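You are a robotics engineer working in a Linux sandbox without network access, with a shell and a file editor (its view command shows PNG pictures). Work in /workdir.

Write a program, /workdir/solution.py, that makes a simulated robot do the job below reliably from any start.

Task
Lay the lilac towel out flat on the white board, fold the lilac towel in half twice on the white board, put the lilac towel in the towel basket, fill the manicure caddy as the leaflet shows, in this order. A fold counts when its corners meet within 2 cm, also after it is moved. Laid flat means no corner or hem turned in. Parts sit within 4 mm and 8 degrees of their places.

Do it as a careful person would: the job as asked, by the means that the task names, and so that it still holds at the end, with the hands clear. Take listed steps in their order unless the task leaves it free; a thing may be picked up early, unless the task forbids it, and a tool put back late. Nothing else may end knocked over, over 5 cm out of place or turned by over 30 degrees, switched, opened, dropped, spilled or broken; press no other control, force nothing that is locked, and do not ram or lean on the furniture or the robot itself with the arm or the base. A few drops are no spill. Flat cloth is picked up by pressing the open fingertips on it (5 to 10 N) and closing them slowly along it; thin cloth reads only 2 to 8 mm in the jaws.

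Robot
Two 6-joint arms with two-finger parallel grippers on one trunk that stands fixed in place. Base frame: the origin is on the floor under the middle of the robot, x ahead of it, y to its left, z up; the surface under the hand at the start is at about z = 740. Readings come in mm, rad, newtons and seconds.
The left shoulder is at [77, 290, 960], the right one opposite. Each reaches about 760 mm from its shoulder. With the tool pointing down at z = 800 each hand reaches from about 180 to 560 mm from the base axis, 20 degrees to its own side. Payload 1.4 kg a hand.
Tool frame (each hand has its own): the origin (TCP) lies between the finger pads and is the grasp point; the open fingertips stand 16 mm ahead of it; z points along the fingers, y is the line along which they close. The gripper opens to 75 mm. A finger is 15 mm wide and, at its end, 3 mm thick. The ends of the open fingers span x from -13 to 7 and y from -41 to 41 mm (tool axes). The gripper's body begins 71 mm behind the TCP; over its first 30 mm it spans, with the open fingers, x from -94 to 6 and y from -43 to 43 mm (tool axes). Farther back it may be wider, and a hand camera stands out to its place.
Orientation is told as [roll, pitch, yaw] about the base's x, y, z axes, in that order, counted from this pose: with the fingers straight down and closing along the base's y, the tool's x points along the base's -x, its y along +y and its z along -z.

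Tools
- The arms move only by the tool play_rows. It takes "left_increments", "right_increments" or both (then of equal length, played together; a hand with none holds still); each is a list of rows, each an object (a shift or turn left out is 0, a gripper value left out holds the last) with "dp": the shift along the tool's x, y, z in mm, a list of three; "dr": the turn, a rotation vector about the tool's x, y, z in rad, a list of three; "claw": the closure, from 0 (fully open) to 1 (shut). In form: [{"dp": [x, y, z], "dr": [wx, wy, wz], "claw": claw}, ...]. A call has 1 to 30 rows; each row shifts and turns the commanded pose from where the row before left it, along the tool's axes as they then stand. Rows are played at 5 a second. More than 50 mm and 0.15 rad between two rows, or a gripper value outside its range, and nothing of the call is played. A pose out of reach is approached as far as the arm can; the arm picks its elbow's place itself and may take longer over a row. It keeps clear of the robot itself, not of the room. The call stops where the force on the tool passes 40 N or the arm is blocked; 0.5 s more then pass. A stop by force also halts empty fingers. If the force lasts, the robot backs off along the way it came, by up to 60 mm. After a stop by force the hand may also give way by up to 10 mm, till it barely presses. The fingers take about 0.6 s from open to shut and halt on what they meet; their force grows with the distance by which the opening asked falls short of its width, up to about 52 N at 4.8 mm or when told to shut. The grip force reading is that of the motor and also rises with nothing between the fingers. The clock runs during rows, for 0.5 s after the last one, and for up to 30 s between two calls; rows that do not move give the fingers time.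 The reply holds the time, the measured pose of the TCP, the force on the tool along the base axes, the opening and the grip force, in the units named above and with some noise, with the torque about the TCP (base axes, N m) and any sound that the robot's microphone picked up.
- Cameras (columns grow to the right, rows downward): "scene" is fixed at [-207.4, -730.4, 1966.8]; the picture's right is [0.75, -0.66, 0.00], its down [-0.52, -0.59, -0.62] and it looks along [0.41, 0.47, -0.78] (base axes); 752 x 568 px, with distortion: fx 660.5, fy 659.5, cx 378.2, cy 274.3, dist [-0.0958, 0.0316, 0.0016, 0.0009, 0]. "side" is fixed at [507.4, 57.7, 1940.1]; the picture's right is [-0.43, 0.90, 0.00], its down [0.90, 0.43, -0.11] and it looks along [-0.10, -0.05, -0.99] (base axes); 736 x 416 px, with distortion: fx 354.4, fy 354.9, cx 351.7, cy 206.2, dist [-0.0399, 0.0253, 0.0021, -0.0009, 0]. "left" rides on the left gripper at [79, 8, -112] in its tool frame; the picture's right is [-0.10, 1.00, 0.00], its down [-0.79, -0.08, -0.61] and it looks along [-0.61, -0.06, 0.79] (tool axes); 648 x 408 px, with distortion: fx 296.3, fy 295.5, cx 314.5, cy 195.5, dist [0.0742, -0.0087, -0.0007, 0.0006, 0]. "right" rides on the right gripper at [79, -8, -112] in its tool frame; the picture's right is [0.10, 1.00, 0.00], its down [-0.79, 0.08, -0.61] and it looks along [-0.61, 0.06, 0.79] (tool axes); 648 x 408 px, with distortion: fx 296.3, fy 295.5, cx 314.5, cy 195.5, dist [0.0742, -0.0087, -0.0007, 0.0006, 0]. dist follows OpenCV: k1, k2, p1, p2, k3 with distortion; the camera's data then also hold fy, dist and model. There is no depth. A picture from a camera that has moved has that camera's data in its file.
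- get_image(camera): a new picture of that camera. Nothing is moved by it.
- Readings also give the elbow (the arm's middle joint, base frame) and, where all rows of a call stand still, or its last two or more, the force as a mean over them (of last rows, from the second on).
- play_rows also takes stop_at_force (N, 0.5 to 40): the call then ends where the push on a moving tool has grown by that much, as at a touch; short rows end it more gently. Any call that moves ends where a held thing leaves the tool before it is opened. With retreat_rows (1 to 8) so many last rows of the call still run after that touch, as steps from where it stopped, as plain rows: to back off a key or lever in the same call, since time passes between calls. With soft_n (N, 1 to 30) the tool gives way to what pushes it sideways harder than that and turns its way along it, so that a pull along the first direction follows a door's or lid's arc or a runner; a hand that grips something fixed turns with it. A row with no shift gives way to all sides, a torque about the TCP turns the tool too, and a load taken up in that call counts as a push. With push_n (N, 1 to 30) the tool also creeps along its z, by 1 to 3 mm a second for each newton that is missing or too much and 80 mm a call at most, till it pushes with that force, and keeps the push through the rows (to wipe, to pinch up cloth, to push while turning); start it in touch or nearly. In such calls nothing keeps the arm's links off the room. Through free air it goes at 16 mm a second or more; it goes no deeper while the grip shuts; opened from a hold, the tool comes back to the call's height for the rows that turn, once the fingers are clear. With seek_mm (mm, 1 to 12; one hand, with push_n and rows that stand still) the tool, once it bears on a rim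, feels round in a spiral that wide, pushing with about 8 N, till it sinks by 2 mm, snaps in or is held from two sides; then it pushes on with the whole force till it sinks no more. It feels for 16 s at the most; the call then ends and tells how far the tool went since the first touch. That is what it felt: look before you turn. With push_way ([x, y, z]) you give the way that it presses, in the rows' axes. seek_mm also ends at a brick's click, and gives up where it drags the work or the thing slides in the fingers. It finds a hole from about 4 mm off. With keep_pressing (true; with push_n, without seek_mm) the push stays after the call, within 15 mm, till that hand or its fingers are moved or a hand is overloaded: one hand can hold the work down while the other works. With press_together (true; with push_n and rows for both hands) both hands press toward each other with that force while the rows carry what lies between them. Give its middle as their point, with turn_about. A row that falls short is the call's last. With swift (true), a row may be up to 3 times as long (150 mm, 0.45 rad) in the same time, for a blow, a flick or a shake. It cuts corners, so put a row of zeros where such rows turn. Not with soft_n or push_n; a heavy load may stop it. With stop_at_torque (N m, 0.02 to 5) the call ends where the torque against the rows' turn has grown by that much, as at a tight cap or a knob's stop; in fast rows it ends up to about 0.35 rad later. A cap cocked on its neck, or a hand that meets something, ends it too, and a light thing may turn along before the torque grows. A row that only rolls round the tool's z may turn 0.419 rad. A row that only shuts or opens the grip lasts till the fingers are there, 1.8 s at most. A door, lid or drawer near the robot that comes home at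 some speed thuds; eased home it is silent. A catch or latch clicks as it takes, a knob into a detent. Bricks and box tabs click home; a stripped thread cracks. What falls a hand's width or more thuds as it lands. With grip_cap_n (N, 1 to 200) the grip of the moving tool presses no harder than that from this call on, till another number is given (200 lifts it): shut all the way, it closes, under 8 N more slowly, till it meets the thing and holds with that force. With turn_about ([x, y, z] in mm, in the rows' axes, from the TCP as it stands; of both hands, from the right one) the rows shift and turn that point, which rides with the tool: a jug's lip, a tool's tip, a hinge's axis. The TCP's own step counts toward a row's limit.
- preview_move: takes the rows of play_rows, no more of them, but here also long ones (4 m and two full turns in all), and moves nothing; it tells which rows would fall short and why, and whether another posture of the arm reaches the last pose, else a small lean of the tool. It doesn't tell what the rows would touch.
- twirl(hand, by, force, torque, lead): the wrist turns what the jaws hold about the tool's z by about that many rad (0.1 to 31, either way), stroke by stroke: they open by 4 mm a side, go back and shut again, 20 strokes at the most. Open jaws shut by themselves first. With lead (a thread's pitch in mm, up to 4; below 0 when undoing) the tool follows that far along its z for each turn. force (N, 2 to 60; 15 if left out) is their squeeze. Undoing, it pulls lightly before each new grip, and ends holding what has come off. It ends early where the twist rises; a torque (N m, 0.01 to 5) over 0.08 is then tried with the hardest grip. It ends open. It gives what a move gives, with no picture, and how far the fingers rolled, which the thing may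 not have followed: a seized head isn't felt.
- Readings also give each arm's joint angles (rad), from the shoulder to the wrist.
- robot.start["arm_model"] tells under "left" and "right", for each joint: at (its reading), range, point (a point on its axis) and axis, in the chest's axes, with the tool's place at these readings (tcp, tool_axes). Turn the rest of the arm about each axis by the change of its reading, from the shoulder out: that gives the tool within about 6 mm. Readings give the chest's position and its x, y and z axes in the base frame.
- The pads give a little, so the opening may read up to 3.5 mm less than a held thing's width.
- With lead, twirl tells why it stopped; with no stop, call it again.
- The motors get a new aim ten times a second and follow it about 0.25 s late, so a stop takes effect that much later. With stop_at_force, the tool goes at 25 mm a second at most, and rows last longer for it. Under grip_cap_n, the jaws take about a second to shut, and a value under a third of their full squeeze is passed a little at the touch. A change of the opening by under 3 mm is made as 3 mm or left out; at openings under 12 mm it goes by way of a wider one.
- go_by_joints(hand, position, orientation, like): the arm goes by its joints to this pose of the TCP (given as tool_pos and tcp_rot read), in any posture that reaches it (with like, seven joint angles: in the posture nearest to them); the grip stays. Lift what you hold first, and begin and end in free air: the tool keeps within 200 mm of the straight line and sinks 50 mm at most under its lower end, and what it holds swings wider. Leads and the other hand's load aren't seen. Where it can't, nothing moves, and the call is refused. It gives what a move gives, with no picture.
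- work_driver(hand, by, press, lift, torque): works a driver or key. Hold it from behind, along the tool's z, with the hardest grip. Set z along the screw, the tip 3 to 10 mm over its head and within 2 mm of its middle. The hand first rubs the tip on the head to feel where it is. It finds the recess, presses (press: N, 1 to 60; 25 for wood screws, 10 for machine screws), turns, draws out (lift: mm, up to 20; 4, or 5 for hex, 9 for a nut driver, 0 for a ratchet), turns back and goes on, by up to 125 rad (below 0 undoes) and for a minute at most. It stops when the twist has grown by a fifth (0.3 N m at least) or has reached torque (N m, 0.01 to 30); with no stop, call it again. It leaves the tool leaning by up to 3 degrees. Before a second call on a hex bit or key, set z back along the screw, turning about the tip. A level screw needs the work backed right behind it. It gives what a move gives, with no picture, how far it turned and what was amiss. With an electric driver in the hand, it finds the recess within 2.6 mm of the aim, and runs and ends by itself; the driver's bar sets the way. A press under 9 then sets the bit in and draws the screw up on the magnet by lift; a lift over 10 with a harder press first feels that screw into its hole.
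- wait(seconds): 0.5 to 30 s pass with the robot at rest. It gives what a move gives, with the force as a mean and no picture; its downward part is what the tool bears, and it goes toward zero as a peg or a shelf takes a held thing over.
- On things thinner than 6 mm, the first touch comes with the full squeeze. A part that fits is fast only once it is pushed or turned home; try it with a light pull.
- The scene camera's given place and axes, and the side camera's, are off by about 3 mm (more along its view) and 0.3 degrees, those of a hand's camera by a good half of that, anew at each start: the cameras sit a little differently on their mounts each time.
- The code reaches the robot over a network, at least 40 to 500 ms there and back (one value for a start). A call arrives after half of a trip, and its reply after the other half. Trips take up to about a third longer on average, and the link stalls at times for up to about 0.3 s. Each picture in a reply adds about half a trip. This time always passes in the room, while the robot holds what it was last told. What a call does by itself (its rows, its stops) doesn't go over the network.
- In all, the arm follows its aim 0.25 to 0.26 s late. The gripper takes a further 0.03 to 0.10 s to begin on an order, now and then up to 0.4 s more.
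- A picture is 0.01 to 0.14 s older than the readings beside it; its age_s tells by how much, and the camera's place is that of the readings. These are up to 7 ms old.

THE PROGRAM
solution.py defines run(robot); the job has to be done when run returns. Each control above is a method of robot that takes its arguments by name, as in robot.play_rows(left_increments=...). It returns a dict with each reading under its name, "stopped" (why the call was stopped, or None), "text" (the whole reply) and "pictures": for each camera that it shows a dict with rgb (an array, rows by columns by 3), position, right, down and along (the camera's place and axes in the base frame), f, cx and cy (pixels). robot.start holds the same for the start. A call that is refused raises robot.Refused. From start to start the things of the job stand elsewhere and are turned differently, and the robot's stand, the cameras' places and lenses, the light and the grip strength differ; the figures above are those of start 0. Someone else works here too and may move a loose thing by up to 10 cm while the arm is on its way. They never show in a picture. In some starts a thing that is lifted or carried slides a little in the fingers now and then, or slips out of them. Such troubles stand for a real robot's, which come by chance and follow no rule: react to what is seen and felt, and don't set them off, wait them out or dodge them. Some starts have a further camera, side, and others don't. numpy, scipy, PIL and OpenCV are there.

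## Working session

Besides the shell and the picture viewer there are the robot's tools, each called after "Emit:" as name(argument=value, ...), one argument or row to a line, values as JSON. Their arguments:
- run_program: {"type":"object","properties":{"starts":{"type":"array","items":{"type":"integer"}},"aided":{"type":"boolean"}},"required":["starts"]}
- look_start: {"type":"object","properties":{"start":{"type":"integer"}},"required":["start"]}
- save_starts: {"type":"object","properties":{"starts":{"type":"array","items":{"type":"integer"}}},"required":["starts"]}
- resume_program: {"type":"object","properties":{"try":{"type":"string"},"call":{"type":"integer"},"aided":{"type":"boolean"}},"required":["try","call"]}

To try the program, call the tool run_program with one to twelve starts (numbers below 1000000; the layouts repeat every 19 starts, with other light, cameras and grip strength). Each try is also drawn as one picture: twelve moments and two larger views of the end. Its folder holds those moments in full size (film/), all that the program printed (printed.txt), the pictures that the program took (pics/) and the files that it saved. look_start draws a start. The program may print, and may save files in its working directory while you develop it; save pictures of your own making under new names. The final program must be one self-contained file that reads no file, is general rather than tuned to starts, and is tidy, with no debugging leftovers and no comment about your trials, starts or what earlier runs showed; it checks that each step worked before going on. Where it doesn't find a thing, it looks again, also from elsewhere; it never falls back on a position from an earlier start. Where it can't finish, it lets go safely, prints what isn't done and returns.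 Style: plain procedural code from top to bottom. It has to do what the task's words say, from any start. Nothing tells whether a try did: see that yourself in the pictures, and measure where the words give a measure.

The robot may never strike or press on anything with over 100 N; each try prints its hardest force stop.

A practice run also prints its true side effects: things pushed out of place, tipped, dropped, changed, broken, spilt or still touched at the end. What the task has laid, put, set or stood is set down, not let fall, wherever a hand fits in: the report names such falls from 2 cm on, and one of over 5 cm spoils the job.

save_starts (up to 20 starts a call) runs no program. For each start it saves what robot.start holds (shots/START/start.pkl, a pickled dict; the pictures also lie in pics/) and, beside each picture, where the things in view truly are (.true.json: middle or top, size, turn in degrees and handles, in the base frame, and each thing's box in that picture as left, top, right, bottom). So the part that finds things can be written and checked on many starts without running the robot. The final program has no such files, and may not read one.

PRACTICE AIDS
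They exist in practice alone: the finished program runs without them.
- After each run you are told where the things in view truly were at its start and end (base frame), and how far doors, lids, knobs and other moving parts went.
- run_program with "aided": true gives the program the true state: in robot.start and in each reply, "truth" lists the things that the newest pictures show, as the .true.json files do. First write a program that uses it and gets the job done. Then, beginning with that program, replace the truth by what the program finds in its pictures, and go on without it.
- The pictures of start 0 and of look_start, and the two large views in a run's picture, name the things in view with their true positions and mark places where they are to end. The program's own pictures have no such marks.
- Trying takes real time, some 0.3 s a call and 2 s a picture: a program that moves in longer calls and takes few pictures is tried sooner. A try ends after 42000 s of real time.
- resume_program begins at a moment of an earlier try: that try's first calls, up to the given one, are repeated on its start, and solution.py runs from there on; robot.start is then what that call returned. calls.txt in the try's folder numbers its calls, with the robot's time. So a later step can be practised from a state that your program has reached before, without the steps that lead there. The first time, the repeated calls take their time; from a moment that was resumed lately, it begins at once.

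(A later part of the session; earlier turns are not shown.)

```bash
cd /workdir; mkdir -p dev v; cat > dev/summ.py <<'E'
import pickle, json, glob, sys
import numpy as np
for i in range(19):
    s=pickle.load(open(f'shots/{i}/start.pkl','rb'))
    th={}
    for f in sorted(glob.glob(f'shots/{i}/pics/*.true.json')):
        for t in json.load(open(f))['things']:
            th[t['name']+('_top' if 'top' in t else '')]=t
    print('=====',i, {c:(p['rgb'].shape[:2],p['f'],np.round(p['position']).tolist()) for c,p in s['pictures'].items()})
    print('  chest',s['chest position'],s['left_tool_pos'],s['right_tool_pos'])
    for k,t in th.items():
        if 'own_corners' in t: print('  ',k,t['centre'],t['top_z'],t['own_corners'],t['lies_open'])
        elif 'top' in t: continue
        else: print('  ',k,t['centre'],t['size'],t['yaw'],t['foot_top_z'])
E
python3 dev/summ.py
```

```text
===== 0 {'scene': ((568, 752), 660.5, [-207.0, -730.0, 1967.0]), 'right': ((408, 648), 296.3, [228.0, -140.0, 1076.0]), 'left': ((408, 648), 296.3, [225.0, 141.0, 1125.0]), 'side': ((416, 736), 354.4, [507.0, 58.0, 1940.0])}
  chest [-0.1, 0.1, 960.0] [305.1, 131.1, 1012.7] [306.9, -130.6, 963.4]
   lilac towel [522.0, -68.0, 763.0] 805.0 [[450.0, 14.0, 748.0], [434.0, -114.0, 748.0], [596.0, -112.0, 748.0], [537.0, 18.0, 748.0]] 0.31
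   manicure caddy [568.0, 299.0, 753.0] [184.0, 112.0, 26.0] -86.0 [740.0, 766.0]
   base coat bottle [343.0, 276.0, 780.0] [27.0, 27.0, 72.0] -90.0 [744.0, 816.0]
   red lacquer bottle [323.0, 384.0, 780.0] [27.0, 27.0, 72.0] 168.0 [744.0, 816.0]
   plum lacquer bottle [291.0, 256.0, 776.0] [27.0, 27.0, 72.0] -20.0 [740.0, 812.0]
   top coat bottle [390.0, 433.0, 776.0] [27.0, 27.0, 72.0] 117.0 [740.0, 812.0]
   remover bottle [414.0, 230.0, 789.0] [40.0, 40.0, 90.0] -90.0 [744.0, 834.0]
   cuticle oil bottle [397.0, 367.0, 785.0] [32.0, 32.0, 82.0] 113.0 [744.0, 826.0]
   hand cream pot [414.0, 305.0, 771.0] [46.0, 46.0, 54.0] -90.0 [744.0, 798.0]
   white board [480.0, -68.0, 742.0] [440.0, 360.0, 5.0] -91.0 [740.0, 745.0]
   bottle tray [380.0, 305.0, 744.0] [225.0, 150.0, 8.0] -90.0 [740.0, 748.0]
   towel basket [441.0, -447.0, 762.0] [240.0, 280.0, 44.0] -94.0 [740.0, 784.0]
===== 1 {'scene': ((568, 752), 710.1, [-574.0, -1043.0, 1993.0]), 'right': ((408, 648), 296.3, [187.0, -73.0, 1075.0]), 'left': ((408, 648), 296.3, [164.0, 494.0, 1119.0]), 'side': ((416, 736), 497.6, [205.0, 187.0, 1899.0])}
  chest [-0.0, 0.1, 960.0] [241.7, 488.3, 1006.3] [267.0, -64.5, 964.1]
   lilac towel [448.0, -27.0, 763.0] 805.0 [[374.0, 53.0, 748.0], [361.0, -75.0, 748.0], [522.0, -69.0, 748.0], [461.0, 60.0, 748.0]] 0.31
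   manicure caddy [530.0, 380.0, 753.0] [184.0, 112.0, 26.0] -172.0 [740.0, 766.0]
   base coat bottle [293.0, 326.0, 780.0] [27.0, 27.0, 72.0] -90.0 [744.0, 816.0]
   red lacquer bottle [293.0, 440.0, 780.0] [27.0, 27.0, 72.0] -90.0 [744.0, 816.0]
   plum lacquer bottle [293.0, 269.0, 780.0] [27.0, 27.0, 72.0] -90.0 [744.0, 816.0]
   top coat bottle [241.0, 402.0, 776.0] [27.0, 27.0, 72.0] 34.0 [740.0, 812.0]
   remover bottle [364.0, 280.0, 789.0] [40.0, 40.0, 90.0] -90.0 [744.0, 834.0]
   cuticle oil bottle [342.0, 447.0, 785.0] [32.0, 32.0, 82.0] 130.0 [744.0, 826.0]
   hand cream pot [364.0, 355.0, 771.0] [46.0, 46.0, 54.0] -90.0 [744.0, 798.0]
   white board [405.0, -27.0, 742.0] [440.0, 360.0, 5.0] -90.0 [740.0, 745.0]
   bottle tray [330.0, 355.0, 744.0] [225.0, 150.0, 8.0] -90.0 [740.0, 748.0]
   towel basket [371.0, -391.0, 762.0] [240.0, 280.0, 44.0] -92.0 [740.0, 784.0]
===== 2 {'scene': ((568, 752), 587.2, [44.0, 905.0, 1421.0]), 'right': ((408, 648), 296.3, [189.0, -65.0, 1074.0]), 'left': ((408, 648), 296.3, [243.0, 234.0, 1121.0]), 'side': ((416, 736), 443.9, [140.0, 290.0, 1919.0])}
  chest [0.1, 0.0, 960.1] [319.7, 226.1, 1006.8] [269.7, -57.2, 963.3]
   lilac towel [450.0, 54.0, 763.0] 805.0 [[376.0, 133.0, 748.0], [364.0, 5.0, 748.0], [525.0, 12.0, 748.0], [462.0, 141.0, 748.0]] 0.31
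   manicure caddy [548.0, 429.0, 753.0] [184.0, 112.0, 26.0] -100.0 [740.0, 766.0]
   base coat bottle [293.0, 376.0, 780.0] [27.0, 27.0, 72.0] -90.0 [744.0, 816.0]
   red lacquer bottle [346.0, 413.0, 780.0] [27.0, 27.0, 72.0] -111.0 [744.0, 816.0]
   plum lacquer bottle [293.0, 319.0, 780.0] [27.0, 27.0, 72.0] -90.0 [744.0, 816.0]
   top coat bottle [293.0, 433.0, 780.0] [27.0, 27.0, 72.0] -90.0 [744.0, 816.0]
   remover bottle [364.0, 330.0, 789.0] [40.0, 40.0, 90.0] -90.0 [744.0, 834.0]
   cuticle oil bottle [237.0, 400.0, 781.0] [32.0, 32.0, 82.0] 127.0 [740.0, 822.0]
   hand cream pot [363.0, 476.0, 771.0] [46.0, 46.0, 54.0] 28.0 [744.0, 798.0]
   white board [408.0, 53.0, 742.0] [440.0, 360.0, 5.0] -89.0 [740.0, 745.0]
   bottle tray [331.0, 405.0, 744.0] [225.0, 150.0, 8.0] -90.0 [740.0, 748.0]
   towel basket [387.0, -353.0, 762.0] [240.0, 280.0, 44.0] -86.0 [740.0, 784.0]
===== 3 {'scene': ((568, 752), 510.8, [443.0, 648.0, 1641.0]), 'right': ((408, 648), 296.3, [266.0, -200.0, 1075.0]), 'left': ((408, 648), 296.3, [190.0, 466.0, 1096.0]), 'side': ((416, 736), 356.5, [256.0, -193.0, 1894.0])}
  chest [-0.0, 0.2, 960.0] [267.5, 459.1, 982.9] [346.5, -191.0, 963.9]
   lilac towel [573.0, -79.0, 763.0] 805.0 [[499.0, 2.0, 748.0], [486.0, -127.0, 748.0], [648.0, -121.0, 748.0], [586.0, 8.0, 748.0]] 0.31
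   manicure caddy [627.0, 321.0, 753.0] [184.0, 112.0, 26.0] -83.0 [740.0, 766.0]
   base coat bottle [393.0, 276.0, 780.0] [27.0, 27.0, 72.0] -90.0 [744.0, 816.0]
   red lacquer bottle [382.0, 378.0, 780.0] [27.0, 27.0, 72.0] 76.0 [744.0, 816.0]
   plum lacquer bottle [393.0, 219.0, 780.0] [27.0, 27.0, 72.0] -90.0 [744.0, 816.0]
   top coat bottle [341.0, 229.0, 776.0] [27.0, 27.0, 72.0] -116.0 [740.0, 812.0]
   remover bottle [464.0, 230.0, 789.0] [40.0, 40.0, 90.0] -90.0 [744.0, 834.0]
   cuticle oil bottle [464.0, 380.0, 785.0] [32.0, 32.0, 82.0] -90.0 [744.0, 826.0]
   hand cream pot [455.0, 301.0, 771.0] [46.0, 46.0, 54.0] -100.0 [744.0, 798.0]
   white board [531.0, -79.0, 742.0] [440.0, 360.0, 5.0] -90.0 [740.0, 745.0]
   bottle tray [430.0, 305.0, 744.0] [225.0, 150.0, 8.0] -90.0 [740.0, 748.0]
   towel basket [483.0, -445.0, 762.0] [240.0, 280.0, 44.0] -94.0 [740.0, 784.0]
===== 4 {'scene': ((568, 752), 653.9, [-56.0, 891.0, 2000.0]), 'right': ((408, 648), 296.3, [194.0, -31.0, 1075.0]), 'left': ((408, 648), 296.3, [246.0, 372.0, 1074.0]), 'side': ((416, 736), 473.3, [526.0, 567.0, 2208.0])}
  chest [0.2, -0.3, 959.9] [327.3, 362.2, 963.3] [273.8, -22.2, 963.9]
   lilac towel [429.0, 81.0, 763.0] 805.0 [[354.0, 160.0, 748.0], [344.0, 32.0, 748.0], [505.0, 41.0, 748.0], [441.0, 168.0, 748.0]] 0.31
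   manicure caddy [436.0, 485.0, 753.0] [184.0, 112.0, 26.0] 89.0 [740.0, 766.0]
   base coat bottle [243.0, 426.0, 780.0] [27.0, 27.0, 72.0] -90.0 [744.0, 816.0]
   red lacquer bottle [229.0, 583.0, 776.0] [27.0, 27.0, 72.0] -81.0 [740.0, 812.0]
   plum lacquer bottle [243.0, 369.0, 780.0] [27.0, 27.0, 72.0] -90.0 [744.0, 816.0]
   top coat bottle [269.0, 516.0, 780.0] [27.0, 27.0, 72.0] 107.0 [744.0, 816.0]
   remover bottle [314.0, 380.0, 789.0] [40.0, 40.0, 90.0] -90.0 [744.0, 834.0]
   cuticle oil bottle [314.0, 530.0, 785.0] [32.0, 32.0, 82.0] -90.0 [744.0, 826.0]
   hand cream pot [327.0, 445.0, 771.0] [46.0, 46.0, 54.0] 149.0 [744.0, 798.0]
   bottle tray [280.0, 455.0, 744.0] [225.0, 150.0, 8.0] -90.0 [740.0, 748.0]
   white board [387.0, 80.0, 742.0] [440.0, 360.0, 5.0] -89.0 [740.0, 745.0]
   towel basket [334.0, -305.0, 762.0] [240.0, 280.0, 44.0] -86.0 [740.0, 784.0]
   manicure leaflet [716.0, 424.0, 873.0] [420.0, 193.0, 265.0] -88.0 [740.0, 1005.0]
===== 5 {'scene': ((568, 752), 710.1, [-342.0, 890.0, 1619.0]), 'right': ((408, 648), 296.3, [242.0, -99.0, 1076.0]), 'left': ((408, 648), 296.3, [214.0, 166.0, 1139.0]), 'side': ((416, 736), 557.9, [365.0, 307.0, 2252.0])}
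  chest [0.2, -0.1, 960.0] [294.9, 156.9, 1026.8] [321.3, -90.4, 964.3]
   lilac towel [538.0, -16.0, 763.0] 805.0 [[464.0, 64.0, 748.0], [452.0, -65.0, 748.0], [613.0, -57.0, 748.0], [550.0, 71.0, 748.0]] 0.31
   manicure caddy [569.0, 372.0, 753.0] [184.0, 112.0, 26.0] -78.0 [740.0, 766.0]
   base coat bottle [347.0, 372.0, 780.0] [27.0, 27.0, 72.0] -98.0 [744.0, 816.0]
   red lacquer bottle [290.0, 369.0, 776.0] [27.0, 27.0, 72.0] -26.0 [740.0, 812.0]
   plum lacquer bottle [293.0, 229.0, 776.0] [27.0, 27.0, 72.0] -88.0 [740.0, 812.0]
   top coat bottle [335.0, 279.0, 780.0] [27.0, 27.0, 72.0] 42.0 [744.0, 816.0]
   remover bottle [414.0, 280.0, 789.0] [40.0, 40.0, 90.0] -90.0 [744.0, 834.0]
   cuticle oil bottle [423.0, 416.0, 785.0] [32.0, 32.0, 82.0] 45.0 [744.0, 826.0]
   hand cream pot [414.0, 355.0, 771.0] [46.0, 46.0, 54.0] -90.0 [744.0, 798.0]
   white board [496.0, -16.0, 742.0] [440.0, 360.0, 5.0] -89.0 [740.0, 745.0]
   bottle tray [380.0, 355.0, 744.0] [225.0, 150.0, 8.0] -90.0 [740.0, 748.0]
   towel basket [433.0, -405.0, 762.0] [240.0, 280.0, 44.0] -92.0 [740.0, 784.0]
===== 6 {'scene': ((568, 752), 710.1, [-793.0, 1126.0, 1832.0]), 'right': ((408, 648), 296.3, [189.0, -63.0, 1075.0]), 'left': ((408, 648), 296.3, [269.0, 196.0, 1076.0]), 'side': ((416, 736), 457.9, [320.0, 243.0, 2300.0])}
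  chest [-0.1, -0.1, 960.0] [348.6, 186.1, 964.2] [269.5, -54.9, 963.8]
   lilac towel [410.0, -21.0, 763.0] 805.0 [[335.0, 58.0, 748.0], [325.0, -70.0, 748.0], [486.0, -61.0, 748.0], [422.0, 66.0, 748.0]] 0.31
   manicure caddy [499.0, 412.0, 753.0] [184.0, 112.0, 26.0] -91.0 [740.0, 766.0]
   base coat bottle [243.0, 326.0, 780.0] [27.0, 27.0, 72.0] -90.0 [744.0, 816.0]
   red lacquer bottle [243.0, 440.0, 780.0] [27.0, 27.0, 72.0] -90.0 [744.0, 816.0]
   plum lacquer bottle [243.0, 269.0, 780.0] [27.0, 27.0, 72.0] -90.0 [744.0, 816.0]
   top coat bottle [243.0, 383.0, 780.0] [27.0, 27.0, 72.0] -90.0 [744.0, 816.0]
   remover bottle [314.0, 280.0, 789.0] [40.0, 40.0, 90.0] -90.0 [744.0, 834.0]
   cuticle oil bottle [314.0, 430.0, 785.0] [32.0, 32.0, 82.0] -90.0 [744.0, 826.0]
   hand cream pot [314.0, 355.0, 771.0] [46.0, 46.0, 54.0] -90.0 [744.0, 798.0]
   white board [368.0, -22.0, 742.0] [440.0, 360.0, 5.0] -89.0 [740.0, 745.0]
   bottle tray [280.0, 355.0, 744.0] [225.0, 150.0, 8.0] -90.0 [740.0, 748.0]
   manicure leaflet [690.0, 248.0, 873.0] [420.0, 193.0, 265.0] -88.0 [740.0, 1005.0]
   towel basket [343.0, -398.0, 762.0] [240.0, 280.0, 44.0] -89.0 [740.0, 784.0]
===== 7 {'scene': ((568, 752), 710.1, [-231.0, -938.0, 2318.0]), 'right': ((408, 648), 296.3, [192.0, -37.0, 1077.0]), 'left': ((408, 648), 296.3, [144.0, 511.0, 1075.0]), 'side': ((416, 736), 557.9, [41.0, -71.0, 1929.0])}
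  chest [-0.1, 0.0, 959.9] [221.4, 503.2, 962.0] [271.4, -26.9, 965.3]
   lilac towel [507.0, 34.0, 763.0] 805.0 [[433.0, 114.0, 748.0], [421.0, -14.0, 748.0], [582.0, -8.0, 748.0], [520.0, 121.0, 748.0]] 0.31
   manicure caddy [569.0, 476.0, 753.0] [184.0, 112.0, 26.0] -65.0 [740.0, 766.0]
   base coat bottle [305.0, 278.0, 776.0] [27.0, 27.0, 72.0] -97.0 [740.0, 812.0]
   red lacquer bottle [289.0, 498.0, 776.0] [27.0, 27.0, 72.0] 81.0 [740.0, 812.0]
   plum lacquer bottle [343.0, 319.0, 780.0] [27.0, 27.0, 72.0] -90.0 [744.0, 816.0]
   top coat bottle [343.0, 433.0, 780.0] [27.0, 27.0, 72.0] -90.0 [744.0, 816.0]
   remover bottle [414.0, 330.0, 789.0] [40.0, 40.0, 90.0] -90.0 [744.0, 834.0]
   cuticle oil bottle [414.0, 480.0, 785.0] [32.0, 32.0, 82.0] -90.0 [744.0, 826.0]
   hand cream pot [427.0, 419.0, 771.0] [46.0, 46.0, 54.0] -23.0 [744.0, 798.0]
   bottle tray [381.0, 405.0, 744.0] [225.0, 150.0, 8.0] -90.0 [740.0, 748.0]
   white board [465.0, 34.0, 742.0] [440.0, 360.0, 5.0] -90.0 [740.0, 745.0]
   towel basket [429.0, -352.0, 762.0] [240.0, 280.0, 44.0] -96.0 [740.0, 784.0]
===== 8 {'scene': ((568, 752), 583.0, [175.0, 944.0, 1490.0]), 'right': ((408, 648), 296.3, [190.0, -52.0, 1076.0]), 'left': ((408, 648), 296.3, [238.0, 287.0, 1075.0]), 'side': ((416, 736), 395.0, [251.0, 353.0, 1924.0])}
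  chest [-0.1, 0.2, 960.0] [317.0, 276.4, 963.6] [269.1, -42.6, 964.4]
   lilac towel [522.0, 90.0, 763.0] 805.0 [[449.0, 170.0, 748.0], [436.0, 42.0, 748.0], [597.0, 48.0, 748.0], [536.0, 176.0, 748.0]] 0.31
   manicure caddy [592.0, 502.0, 753.0] [184.0, 112.0, 26.0] -106.0 [740.0, 766.0]
   base coat bottle [290.0, 343.0, 776.0] [27.0, 27.0, 72.0] 102.0 [740.0, 812.0]
   red lacquer bottle [354.0, 532.0, 780.0] [27.0, 27.0, 72.0] -163.0 [744.0, 816.0]
   plum lacquer bottle [332.0, 370.0, 780.0] [27.0, 27.0, 72.0] -93.0 [744.0, 816.0]
   top coat bottle [343.0, 483.0, 780.0] [27.0, 27.0, 72.0] -90.0 [744.0, 816.0]
   remover bottle [414.0, 380.0, 789.0] [40.0, 40.0, 90.0] -90.0 [744.0, 834.0]
   cuticle oil bottle [414.0, 530.0, 785.0] [32.0, 32.0, 82.0] -90.0 [744.0, 826.0]
   hand cream pot [414.0, 455.0, 771.0] [46.0, 46.0, 54.0] -90.0 [744.0, 798.0]
   bottle tray [380.0, 455.0, 744.0] [225.0, 150.0, 8.0] -90.0 [740.0, 748.0]
   white board [480.0, 90.0, 742.0] [440.0, 360.0, 5.0] -90.0 [740.0, 745.0]
   towel basket [437.0, -302.0, 762.0] [240.0, 280.0, 44.0] -92.0 [740.0, 784.0]
===== 9 {'scene': ((568, 752), 540.5, [1084.0, -264.0, 1505.0]), 'right': ((408, 648), 296.3, [191.0, -43.0, 1077.0]), 'left': ((408, 648), 296.3, [133.0, 518.0, 1105.0]), 'side': ((416, 736), 404.2, [275.0, 896.0, 1505.0])}
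  chest [0.1, 0.1, 960.1] [211.1, 513.0, 991.9] [270.0, -32.1, 965.2]
   lilac towel [411.0, 32.0, 763.0] 805.0 [[336.0, 110.0, 748.0], [326.0, -18.0, 748.0], [487.0, -8.0, 748.0], [422.0, 119.0, 748.0]] 0.31
   manicure caddy [484.0, 443.0, 753.0] [184.0, 112.0, 26.0] -84.0 [740.0, 766.0]
   base coat bottle [191.0, 385.0, 776.0] [27.0, 27.0, 72.0] -140.0 [740.0, 812.0]
   red lacquer bottle [269.0, 534.0, 776.0] [27.0, 27.0, 72.0] 61.0 [740.0, 812.0]
   plum lacquer bottle [243.0, 319.0, 780.0] [27.0, 27.0, 72.0] -90.0 [744.0, 816.0]
   top coat bottle [261.0, 465.0, 780.0] [27.0, 27.0, 72.0] -42.0 [744.0, 816.0]
   remover bottle [314.0, 330.0, 789.0] [40.0, 40.0, 90.0] -90.0 [744.0, 834.0]
   cuticle oil bottle [314.0, 480.0, 785.0] [32.0, 32.0, 82.0] -90.0 [744.0, 826.0]
   hand cream pot [314.0, 405.0, 771.0] [46.0, 46.0, 54.0] -90.0 [744.0, 798.0]
   white board [369.0, 31.0, 742.0] [440.0, 360.0, 5.0] -88.0 [740.0, 745.0]
   bottle tray [280.0, 405.0, 744.0] [225.0, 150.0, 8.0] -90.0 [740.0, 748.0]
   towel basket [331.0, -347.0, 762.0] [240.0, 280.0, 44.0] -86.0 [740.0, 784.0]
===== 10 {'scene': ((568, 752), 573.0, [943.0, -441.0, 1630.0]), 'right': ((408, 648), 296.3, [234.0, -123.0, 1075.0]), 'left': ((408, 648), 296.3, [225.0, 145.0, 1076.0]), 'side': ((416, 736), 498.4, [-16.0, -374.0, 2225.0])}
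  chest [-0.0, -0.0, 960.0] [304.0, 136.2, 963.7] [314.5, -113.4, 963.9]
   lilac towel [418.0, -63.0, 763.0] 805.0 [[352.0, 23.0, 748.0], [328.0, -103.0, 748.0], [489.0, -111.0, 748.0], [439.0, 23.0, 748.0]] 0.32
   manicure caddy [506.0, 326.0, 753.0] [184.0, 112.0, 26.0] -100.0 [740.0, 766.0]
   base coat bottle [191.0, 377.0, 776.0] [27.0, 27.0, 72.0] -135.0 [740.0, 812.0]
   red lacquer bottle [226.0, 290.0, 780.0] [27.0, 27.0, 72.0] 101.0 [744.0, 816.0]
   plum lacquer bottle [243.0, 219.0, 780.0] [27.0, 27.0, 72.0] -90.0 [744.0, 816.0]
   top coat bottle [250.0, 369.0, 780.0] [27.0, 27.0, 72.0] -110.0 [744.0, 816.0]
   remover bottle [314.0, 230.0, 789.0] [40.0, 40.0, 90.0] -90.0 [744.0, 834.0]
   cuticle oil bottle [305.0, 397.0, 785.0] [32.0, 32.0, 82.0] -64.0 [744.0, 826.0]
   hand cream pot [314.0, 305.0, 771.0] [46.0, 46.0, 54.0] -90.0 [744.0, 798.0]
   white board [376.0, -59.0, 742.0] [440.0, 360.0, 5.0] -95.0 [740.0, 745.0]
   bottle tray [280.0, 305.0, 744.0] [225.0, 150.0, 8.0] -90.0 [740.0, 748.0]
   towel basket [350.0, -435.0, 762.0] [240.0, 280.0, 44.0] -90.0 [740.0, 784.0]
===== 11 {'scene': ((568, 752), 619.5, [-98.0, -601.0, 2018.0]), 'right': ((408, 648), 296.3, [182.0, -90.0, 1123.0]), 'left': ((408, 648), 296.3, [149.0, 504.0, 1125.0]), 'side': ((416, 736), 431.9, [218.0, 52.0, 1911.0])}
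  chest [-0.2, 0.1, 960.1] [228.8, 497.7, 1012.7] [262.9, -82.5, 1012.1]
   lilac towel [533.0, 35.0, 763.0] 805.0 [[460.0, 115.0, 748.0], [447.0, -13.0, 748.0], [608.0, -7.0, 748.0], [546.0, 122.0, 748.0]] 0.31
   manicure caddy [551.0, 392.0, 753.0] [184.0, 112.0, 26.0] -89.0 [740.0, 766.0]
   base coat bottle [323.0, 380.0, 780.0] [27.0, 27.0, 72.0] 106.0 [744.0, 816.0]
   red lacquer bottle [343.0, 490.0, 780.0] [27.0, 27.0, 72.0] -90.0 [744.0, 816.0]
   plum lacquer bottle [343.0, 319.0, 780.0] [27.0, 27.0, 72.0] -90.0 [744.0, 816.0]
   top coat bottle [343.0, 433.0, 780.0] [27.0, 27.0, 72.0] -90.0 [744.0, 816.0]
   remover bottle [414.0, 330.0, 789.0] [40.0, 40.0, 90.0] -90.0 [744.0, 834.0]
   cuticle oil bottle [401.0, 459.0, 785.0] [32.0, 32.0, 82.0] 100.0 [744.0, 826.0]
   hand cream pot [414.0, 405.0, 771.0] [46.0, 46.0, 54.0] -90.0 [744.0, 798.0]
   bottle tray [380.0, 405.0, 744.0] [225.0, 150.0, 8.0] -90.0 [740.0, 748.0]
   white board [491.0, 35.0, 742.0] [440.0, 360.0, 5.0] -90.0 [740.0, 745.0]
   towel basket [435.0, -350.0, 762.0] [240.0, 280.0, 44.0] -93.0 [740.0, 784.0]
===== 12 {'scene': ((568, 752), 710.1, [247.0, 1431.0, 1843.0]), 'right': ((408, 648), 296.3, [268.0, -196.0, 1076.0]), 'left': ((408, 648), 296.3, [229.0, 142.0, 1109.0]), 'side': ((416, 736), 540.2, [614.0, -20.0, 2272.0])}
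  chest [0.0, -0.0, 959.9] [308.8, 134.3, 997.6] [347.7, -187.1, 963.5]
   lilac towel [513.0, -53.0, 763.0] 805.0 [[437.0, 25.0, 748.0], [428.0, -103.0, 748.0], [589.0, -93.0, 748.0], [524.0, 34.0, 748.0]] 0.32
   manicure caddy [579.0, 328.0, 753.0] [184.0, 112.0, 26.0] 10.0 [740.0, 766.0]
   base coat bottle [291.0, 299.0, 776.0] [27.0, 27.0, 72.0] 155.0 [740.0, 812.0]
   red lacquer bottle [362.0, 358.0, 780.0] [27.0, 27.0, 72.0] -14.0 [744.0, 816.0]
   plum lacquer bottle [407.0, 375.0, 780.0] [27.0, 27.0, 72.0] 11.0 [744.0, 816.0]
   top coat bottle [290.0, 412.0, 776.0] [27.0, 27.0, 72.0] -108.0 [740.0, 812.0]
   remover bottle [414.0, 230.0, 789.0] [40.0, 40.0, 90.0] -90.0 [744.0, 834.0]
   cuticle oil bottle [289.0, 238.0, 781.0] [32.0, 32.0, 82.0] 99.0 [740.0, 822.0]
   hand cream pot [414.0, 305.0, 771.0] [46.0, 46.0, 54.0] -90.0 [744.0, 798.0]
   white board [471.0, -54.0, 742.0] [440.0, 360.0, 5.0] -88.0 [740.0, 745.0]
   bottle tray [381.0, 305.0, 744.0] [225.0, 150.0, 8.0] -90.0 [740.0, 748.0]
   towel basket [442.0, -452.0, 762.0] [240.0, 280.0, 44.0] -92.0 [740.0, 784.0]
===== 13 {'scene': ((568, 752), 584.4, [225.0, 918.0, 1442.0]), 'right': ((408, 648), 296.3, [241.0, -102.0, 1076.0]), 'left': ((408, 648), 296.3, [259.0, 255.0, 1075.0]), 'side': ((416, 736), 468.0, [432.0, 393.0, 2259.0])}
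  chest [-0.0, 0.1, 960.2] [339.1, 249.1, 963.3] [320.6, -92.6, 964.3]
   lilac towel [430.0, -9.0, 763.0] 805.0 [[355.0, 69.0, 748.0], [345.0, -59.0, 748.0], [506.0, -49.0, 748.0], [441.0, 78.0, 748.0]] 0.31
   manicure caddy [498.0, 423.0, 753.0] [184.0, 112.0, 26.0] 83.0 [740.0, 766.0]
   base coat bottle [191.0, 249.0, 776.0] [27.0, 27.0, 72.0] 126.0 [740.0, 812.0]
   red lacquer bottle [243.0, 440.0, 780.0] [27.0, 27.0, 72.0] -90.0 [744.0, 816.0]
   plum lacquer bottle [243.0, 269.0, 780.0] [27.0, 27.0, 72.0] -90.0 [744.0, 816.0]
   top coat bottle [243.0, 384.0, 780.0] [27.0, 27.0, 72.0] -90.0 [744.0, 816.0]
   remover bottle [314.0, 280.0, 789.0] [40.0, 40.0, 90.0] -90.0 [744.0, 834.0]
   cuticle oil bottle [314.0, 430.0, 785.0] [32.0, 32.0, 82.0] -90.0 [744.0, 826.0]
   hand cream pot [314.0, 355.0, 771.0] [46.0, 46.0, 54.0] -90.0 [744.0, 798.0]
   white board [388.0, -10.0, 742.0] [440.0, 360.0, 5.0] -88.0 [740.0, 745.0]
   bottle tray [280.0, 355.0, 744.0] [225.0, 150.0, 8.0] -90.0 [740.0, 748.0]
   towel basket [323.0, -389.0, 762.0] [240.0, 280.0, 44.0] -91.0 [740.0, 784.0]
   manicure leaflet [708.0, 305.0, 873.0] [420.0, 193.0, 265.0] -94.0 [740.0, 1005.0]
===== 14 {'scene': ((568, 752), 710.1, [-283.0, -911.0, 2309.0]), 'right': ((408, 648), 296.3, [238.0, -114.0, 1075.0]), 'left': ((408, 648), 296.3, [184.0, 467.0, 1132.0]), 'side': ((416, 736), 459.5, [100.0, 42.0, 1897.0])}
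  chest [-0.0, -0.1, 960.2] [261.0, 460.4, 1019.2] [319.2, -105.7, 964.6]
   lilac towel [518.0, -62.0, 763.0] 805.0 [[449.0, 23.0, 748.0], [428.0, -104.0, 748.0], [590.0, -109.0, 748.0], [536.0, 24.0, 748.0]] 0.32
   manicure caddy [555.0, 358.0, 753.0] [184.0, 112.0, 26.0] 83.0 [740.0, 766.0]
   base coat bottle [359.0, 400.0, 780.0] [27.0, 27.0, 72.0] -40.0 [744.0, 816.0]
   red lacquer bottle [291.0, 231.0, 776.0] [27.0, 27.0, 72.0] -41.0 [740.0, 812.0]
   plum lacquer bottle [343.0, 219.0, 780.0] [27.0, 27.0, 72.0] -90.0 [744.0, 816.0]
   top coat bottle [449.0, 432.0, 776.0] [27.0, 27.0, 72.0] 43.0 [740.0, 812.0]
   remover bottle [342.0, 301.0, 789.0] [40.0, 40.0, 90.0] -53.0 [744.0, 834.0]
   cuticle oil bottle [414.0, 380.0, 785.0] [32.0, 32.0, 82.0] -90.0 [744.0, 826.0]
   hand cream pot [414.0, 305.0, 771.0] [46.0, 46.0, 54.0] -90.0 [744.0, 798.0]
   white board [475.0, -59.0, 742.0] [440.0, 360.0, 5.0] -93.0 [740.0, 745.0]
   bottle tray [380.0, 305.0, 744.0] [225.0, 150.0, 8.0] -90.0 [740.0, 748.0]
   towel basket [450.0, -435.0, 762.0] [240.0, 280.0, 44.0] -90.0 [740.0, 784.0]
===== 15 {'scene': ((568, 752), 505.2, [78.0, -495.0, 1759.0]), 'right': ((408, 648), 296.3, [242.0, -98.0, 1076.0]), 'left': ((408, 648), 296.3, [169.0, 492.0, 1099.0]), 'side': ((416, 736), 415.3, [308.0, 26.0, 1946.0])}
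  chest [-0.1, 0.2, 960.0] [245.7, 485.2, 985.2] [321.7, -88.7, 963.8]
   lilac towel [569.0, 2.0, 763.0] 805.0 [[496.0, 83.0, 748.0], [483.0, -46.0, 748.0], [644.0, -41.0, 748.0], [583.0, 88.0, 748.0]] 0.31
   manicure caddy [628.0, 373.0, 753.0] [184.0, 112.0, 26.0] -80.0 [740.0, 766.0]
   base coat bottle [393.0, 327.0, 780.0] [27.0, 27.0, 72.0] -90.0 [744.0, 816.0]
   red lacquer bottle [393.0, 440.0, 780.0] [27.0, 27.0, 72.0] -90.0 [744.0, 816.0]
   plum lacquer bottle [393.0, 270.0, 780.0] [27.0, 27.0, 72.0] -90.0 [744.0, 816.0]
   top coat bottle [388.0, 396.0, 780.0] [27.0, 27.0, 72.0] -118.0 [744.0, 816.0]
   remover bottle [464.0, 280.0, 789.0] [40.0, 40.0, 90.0] -90.0 [744.0, 834.0]
   cuticle oil bottle [482.0, 447.0, 785.0] [32.0, 32.0, 82.0] 5.0 [744.0, 826.0]
   hand cream pot [464.0, 355.0, 771.0] [46.0, 46.0, 54.0] -90.0 [744.0, 798.0]
   white board [527.0, 2.0, 742.0] [440.0, 360.0, 5.0] -90.0 [740.0, 745.0]
   bottle tray [430.0, 355.0, 744.0] [225.0, 150.0, 8.0] -90.0 [740.0, 748.0]
   towel basket [499.0, -405.0, 762.0] [240.0, 280.0, 44.0] -89.0 [740.0, 784.0]
===== 16 {'scene': ((568, 752), 512.5, [394.0, 832.0, 1428.0]), 'right': ((408, 648), 296.3, [236.0, -117.0, 1098.0]), 'left': ((408, 648), 296.3, [187.0, 464.0, 1076.0]), 'side': ((416, 736), 467.7, [282.0, 37.0, 1925.0])}
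  chest [0.1, -0.1, 960.0] [263.7, 459.1, 962.2] [315.1, -107.6, 985.4]
   lilac towel [562.0, -61.0, 763.0] 805.0 [[484.0, 15.0, 748.0], [479.0, -114.0, 748.0], [639.0, -98.0, 748.0], [570.0, 27.0, 748.0]] 0.32
   manicure caddy [615.0, 298.0, 753.0] [184.0, 112.0, 26.0] -85.0 [740.0, 766.0]
   base coat bottle [340.0, 232.0, 776.0] [27.0, 27.0, 72.0] 171.0 [740.0, 812.0]
   red lacquer bottle [393.0, 390.0, 780.0] [27.0, 27.0, 72.0] -90.0 [744.0, 816.0]
   plum lacquer bottle [357.0, 432.0, 776.0] [27.0, 27.0, 72.0] -179.0 [740.0, 812.0]
   top coat bottle [392.0, 300.0, 780.0] [27.0, 27.0, 72.0] 45.0 [744.0, 816.0]
   remover bottle [464.0, 230.0, 789.0] [40.0, 40.0, 90.0] -90.0 [744.0, 834.0]
   cuticle oil bottle [464.0, 380.0, 785.0] [32.0, 32.0, 82.0] -90.0 [744.0, 826.0]
   hand cream pot [464.0, 305.0, 771.0] [46.0, 46.0, 54.0] -90.0 [744.0, 798.0]
   bottle tray [430.0, 305.0, 744.0] [225.0, 150.0, 8.0] -90.0 [740.0, 748.0]
   white board [520.0, -63.0, 742.0] [440.0, 360.0, 5.0] -86.0 [740.0, 745.0]
   towel basket [482.0, -449.0, 762.0] [240.0, 280.0, 44.0] -92.0 [740.0, 784.0]
===== 17 {'scene': ((568, 752), 605.4, [86.0, 941.0, 1504.0]), 'right': ((408, 648), 296.3, [192.0, -44.0, 1105.0]), 'left': ((408, 648), 296.3, [204.0, 325.0, 1129.0]), 'side': ((416, 736), 448.7, [19.0, 400.0, 1876.0])}
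  chest [-0.2, -0.1, 960.1] [282.6, 315.2, 1016.2] [273.0, -35.8, 993.8]
   lilac towel [423.0, 79.0, 763.0] 805.0 [[347.0, 156.0, 748.0], [338.0, 28.0, 748.0], [499.0, 39.0, 748.0], [433.0, 166.0, 748.0]] 0.31
   manicure caddy [490.0, 520.0, 753.0] [184.0, 112.0, 26.0] 77.0 [740.0, 766.0]
   base coat bottle [190.0, 430.0, 776.0] [27.0, 27.0, 72.0] -9.0 [740.0, 812.0]
   red lacquer bottle [283.0, 524.0, 780.0] [27.0, 27.0, 72.0] -106.0 [744.0, 816.0]
   plum lacquer bottle [243.0, 370.0, 780.0] [27.0, 27.0, 72.0] -90.0 [744.0, 816.0]
   top coat bottle [246.0, 414.0, 780.0] [27.0, 27.0, 72.0] 105.0 [744.0, 816.0]
   remover bottle [314.0, 380.0, 789.0] [40.0, 40.0, 90.0] -90.0 [744.0, 834.0]
   cuticle oil bottle [335.0, 526.0, 785.0] [32.0, 32.0, 82.0] -24.0 [744.0, 826.0]
   hand cream pot [314.0, 455.0, 771.0] [46.0, 46.0, 54.0] -90.0 [744.0, 798.0]
   white board [381.0, 77.0, 742.0] [440.0, 360.0, 5.0] -88.0 [740.0, 745.0]
   bottle tray [280.0, 455.0, 744.0] [225.0, 150.0, 8.0] -90.0 [740.0, 748.0]
   towel basket [345.0, -292.0, 762.0] [240.0, 280.0, 44.0] -91.0 [740.0, 784.0]
===== 18 {'scene': ((568, 752), 633.0, [875.0, -675.0, 1464.0]), 'right': ((408, 648), 296.3, [190.0, -58.0, 1074.0]), 'left': ((408, 648), 296.3, [156.0, 499.0, 1076.0]), 'side': ((416, 736), 431.3, [205.0, 11.0, 1920.0])}
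  chest [0.1, 0.0, 959.9] [233.6, 492.6, 962.3] [270.6, -48.9, 963.6]
   lilac towel [522.0, 23.0, 763.0] 805.0 [[450.0, 105.0, 748.0], [435.0, -23.0, 748.0], [596.0, -20.0, 748.0], [537.0, 110.0, 748.0]] 0.31
   manicure caddy [584.0, 400.0, 753.0] [184.0, 112.0, 26.0] -87.0 [740.0, 766.0]
   base coat bottle [360.0, 492.0, 780.0] [27.0, 27.0, 72.0] 61.0 [744.0, 816.0]
   red lacquer bottle [292.0, 290.0, 776.0] [27.0, 27.0, 72.0] 139.0 [740.0, 812.0]
   plum lacquer bottle [290.0, 406.0, 776.0] [27.0, 27.0, 72.0] 152.0 [740.0, 812.0]
   top coat bottle [343.0, 434.0, 780.0] [27.0, 27.0, 72.0] -90.0 [744.0, 816.0]
   remover bottle [353.0, 367.0, 789.0] [40.0, 40.0, 90.0] 94.0 [744.0, 834.0]
   cuticle oil bottle [414.0, 480.0, 785.0] [32.0, 32.0, 82.0] -90.0 [744.0, 826.0]
   hand cream pot [414.0, 405.0, 771.0] [46.0, 46.0, 54.0] -90.0 [744.0, 798.0]
   bottle tray [380.0, 405.0, 744.0] [225.0, 150.0, 8.0] -90.0 [740.0, 748.0]
   white board [480.0, 24.0, 742.0] [440.0, 360.0, 5.0] -91.0 [740.0, 745.0]
   towel basket [443.0, -355.0, 762.0] [240.0, 280.0, 44.0] -91.0 [740.0, 784.0]
```

```bash
cd /workdir; cat > dev/mont.py <<'E'
import cv2, numpy as np, sys
def mont(files,out,cols=3,w=660,h=500):
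    ims=[]
    for f in files:
        im=cv2.imread(f) if isinstance(f,str) else f
        s=min(w/im.shape[1],h/im.shape[0])
        im=cv2.resize(im,None,fx=s,fy=s,interpolation=cv2.INTER_AREA if s<1 else cv2.INTER_CUBIC)
        c=np.zeros((h,w,3),np.uint8); c[:im.shape[0],:im.shape[1]]=im
        if isinstance(f,str): cv2.putText(c,f[-30:],(4,14),0,0.45,(0,255,255),1)
        ims.append(c)
    while len(ims)%cols: ims.append(np.zeros((h,w,3),np.uint8))
    cv2.imwrite(out,np.vstack([np.hstack(ims[i:i+cols]) for i in range(0,len(ims),cols)]))
if __name__=='__main__':
    mont(sys.argv[5:],sys.argv[1],int(sys.argv[2]),int(sys.argv[3]),int(sys.argv[4]))
E
python3 dev/mont.py v/m1.png 3 660 500 shots/{1,2,3,4,5,6,7,8,9}/pics/000_scene.png
python3 dev/mont.py v/m2.png 3 660 500 shots/{10,11,12,13,14,15,16,17,18}/pics/000_scene.png
```

```text
(no output)
```

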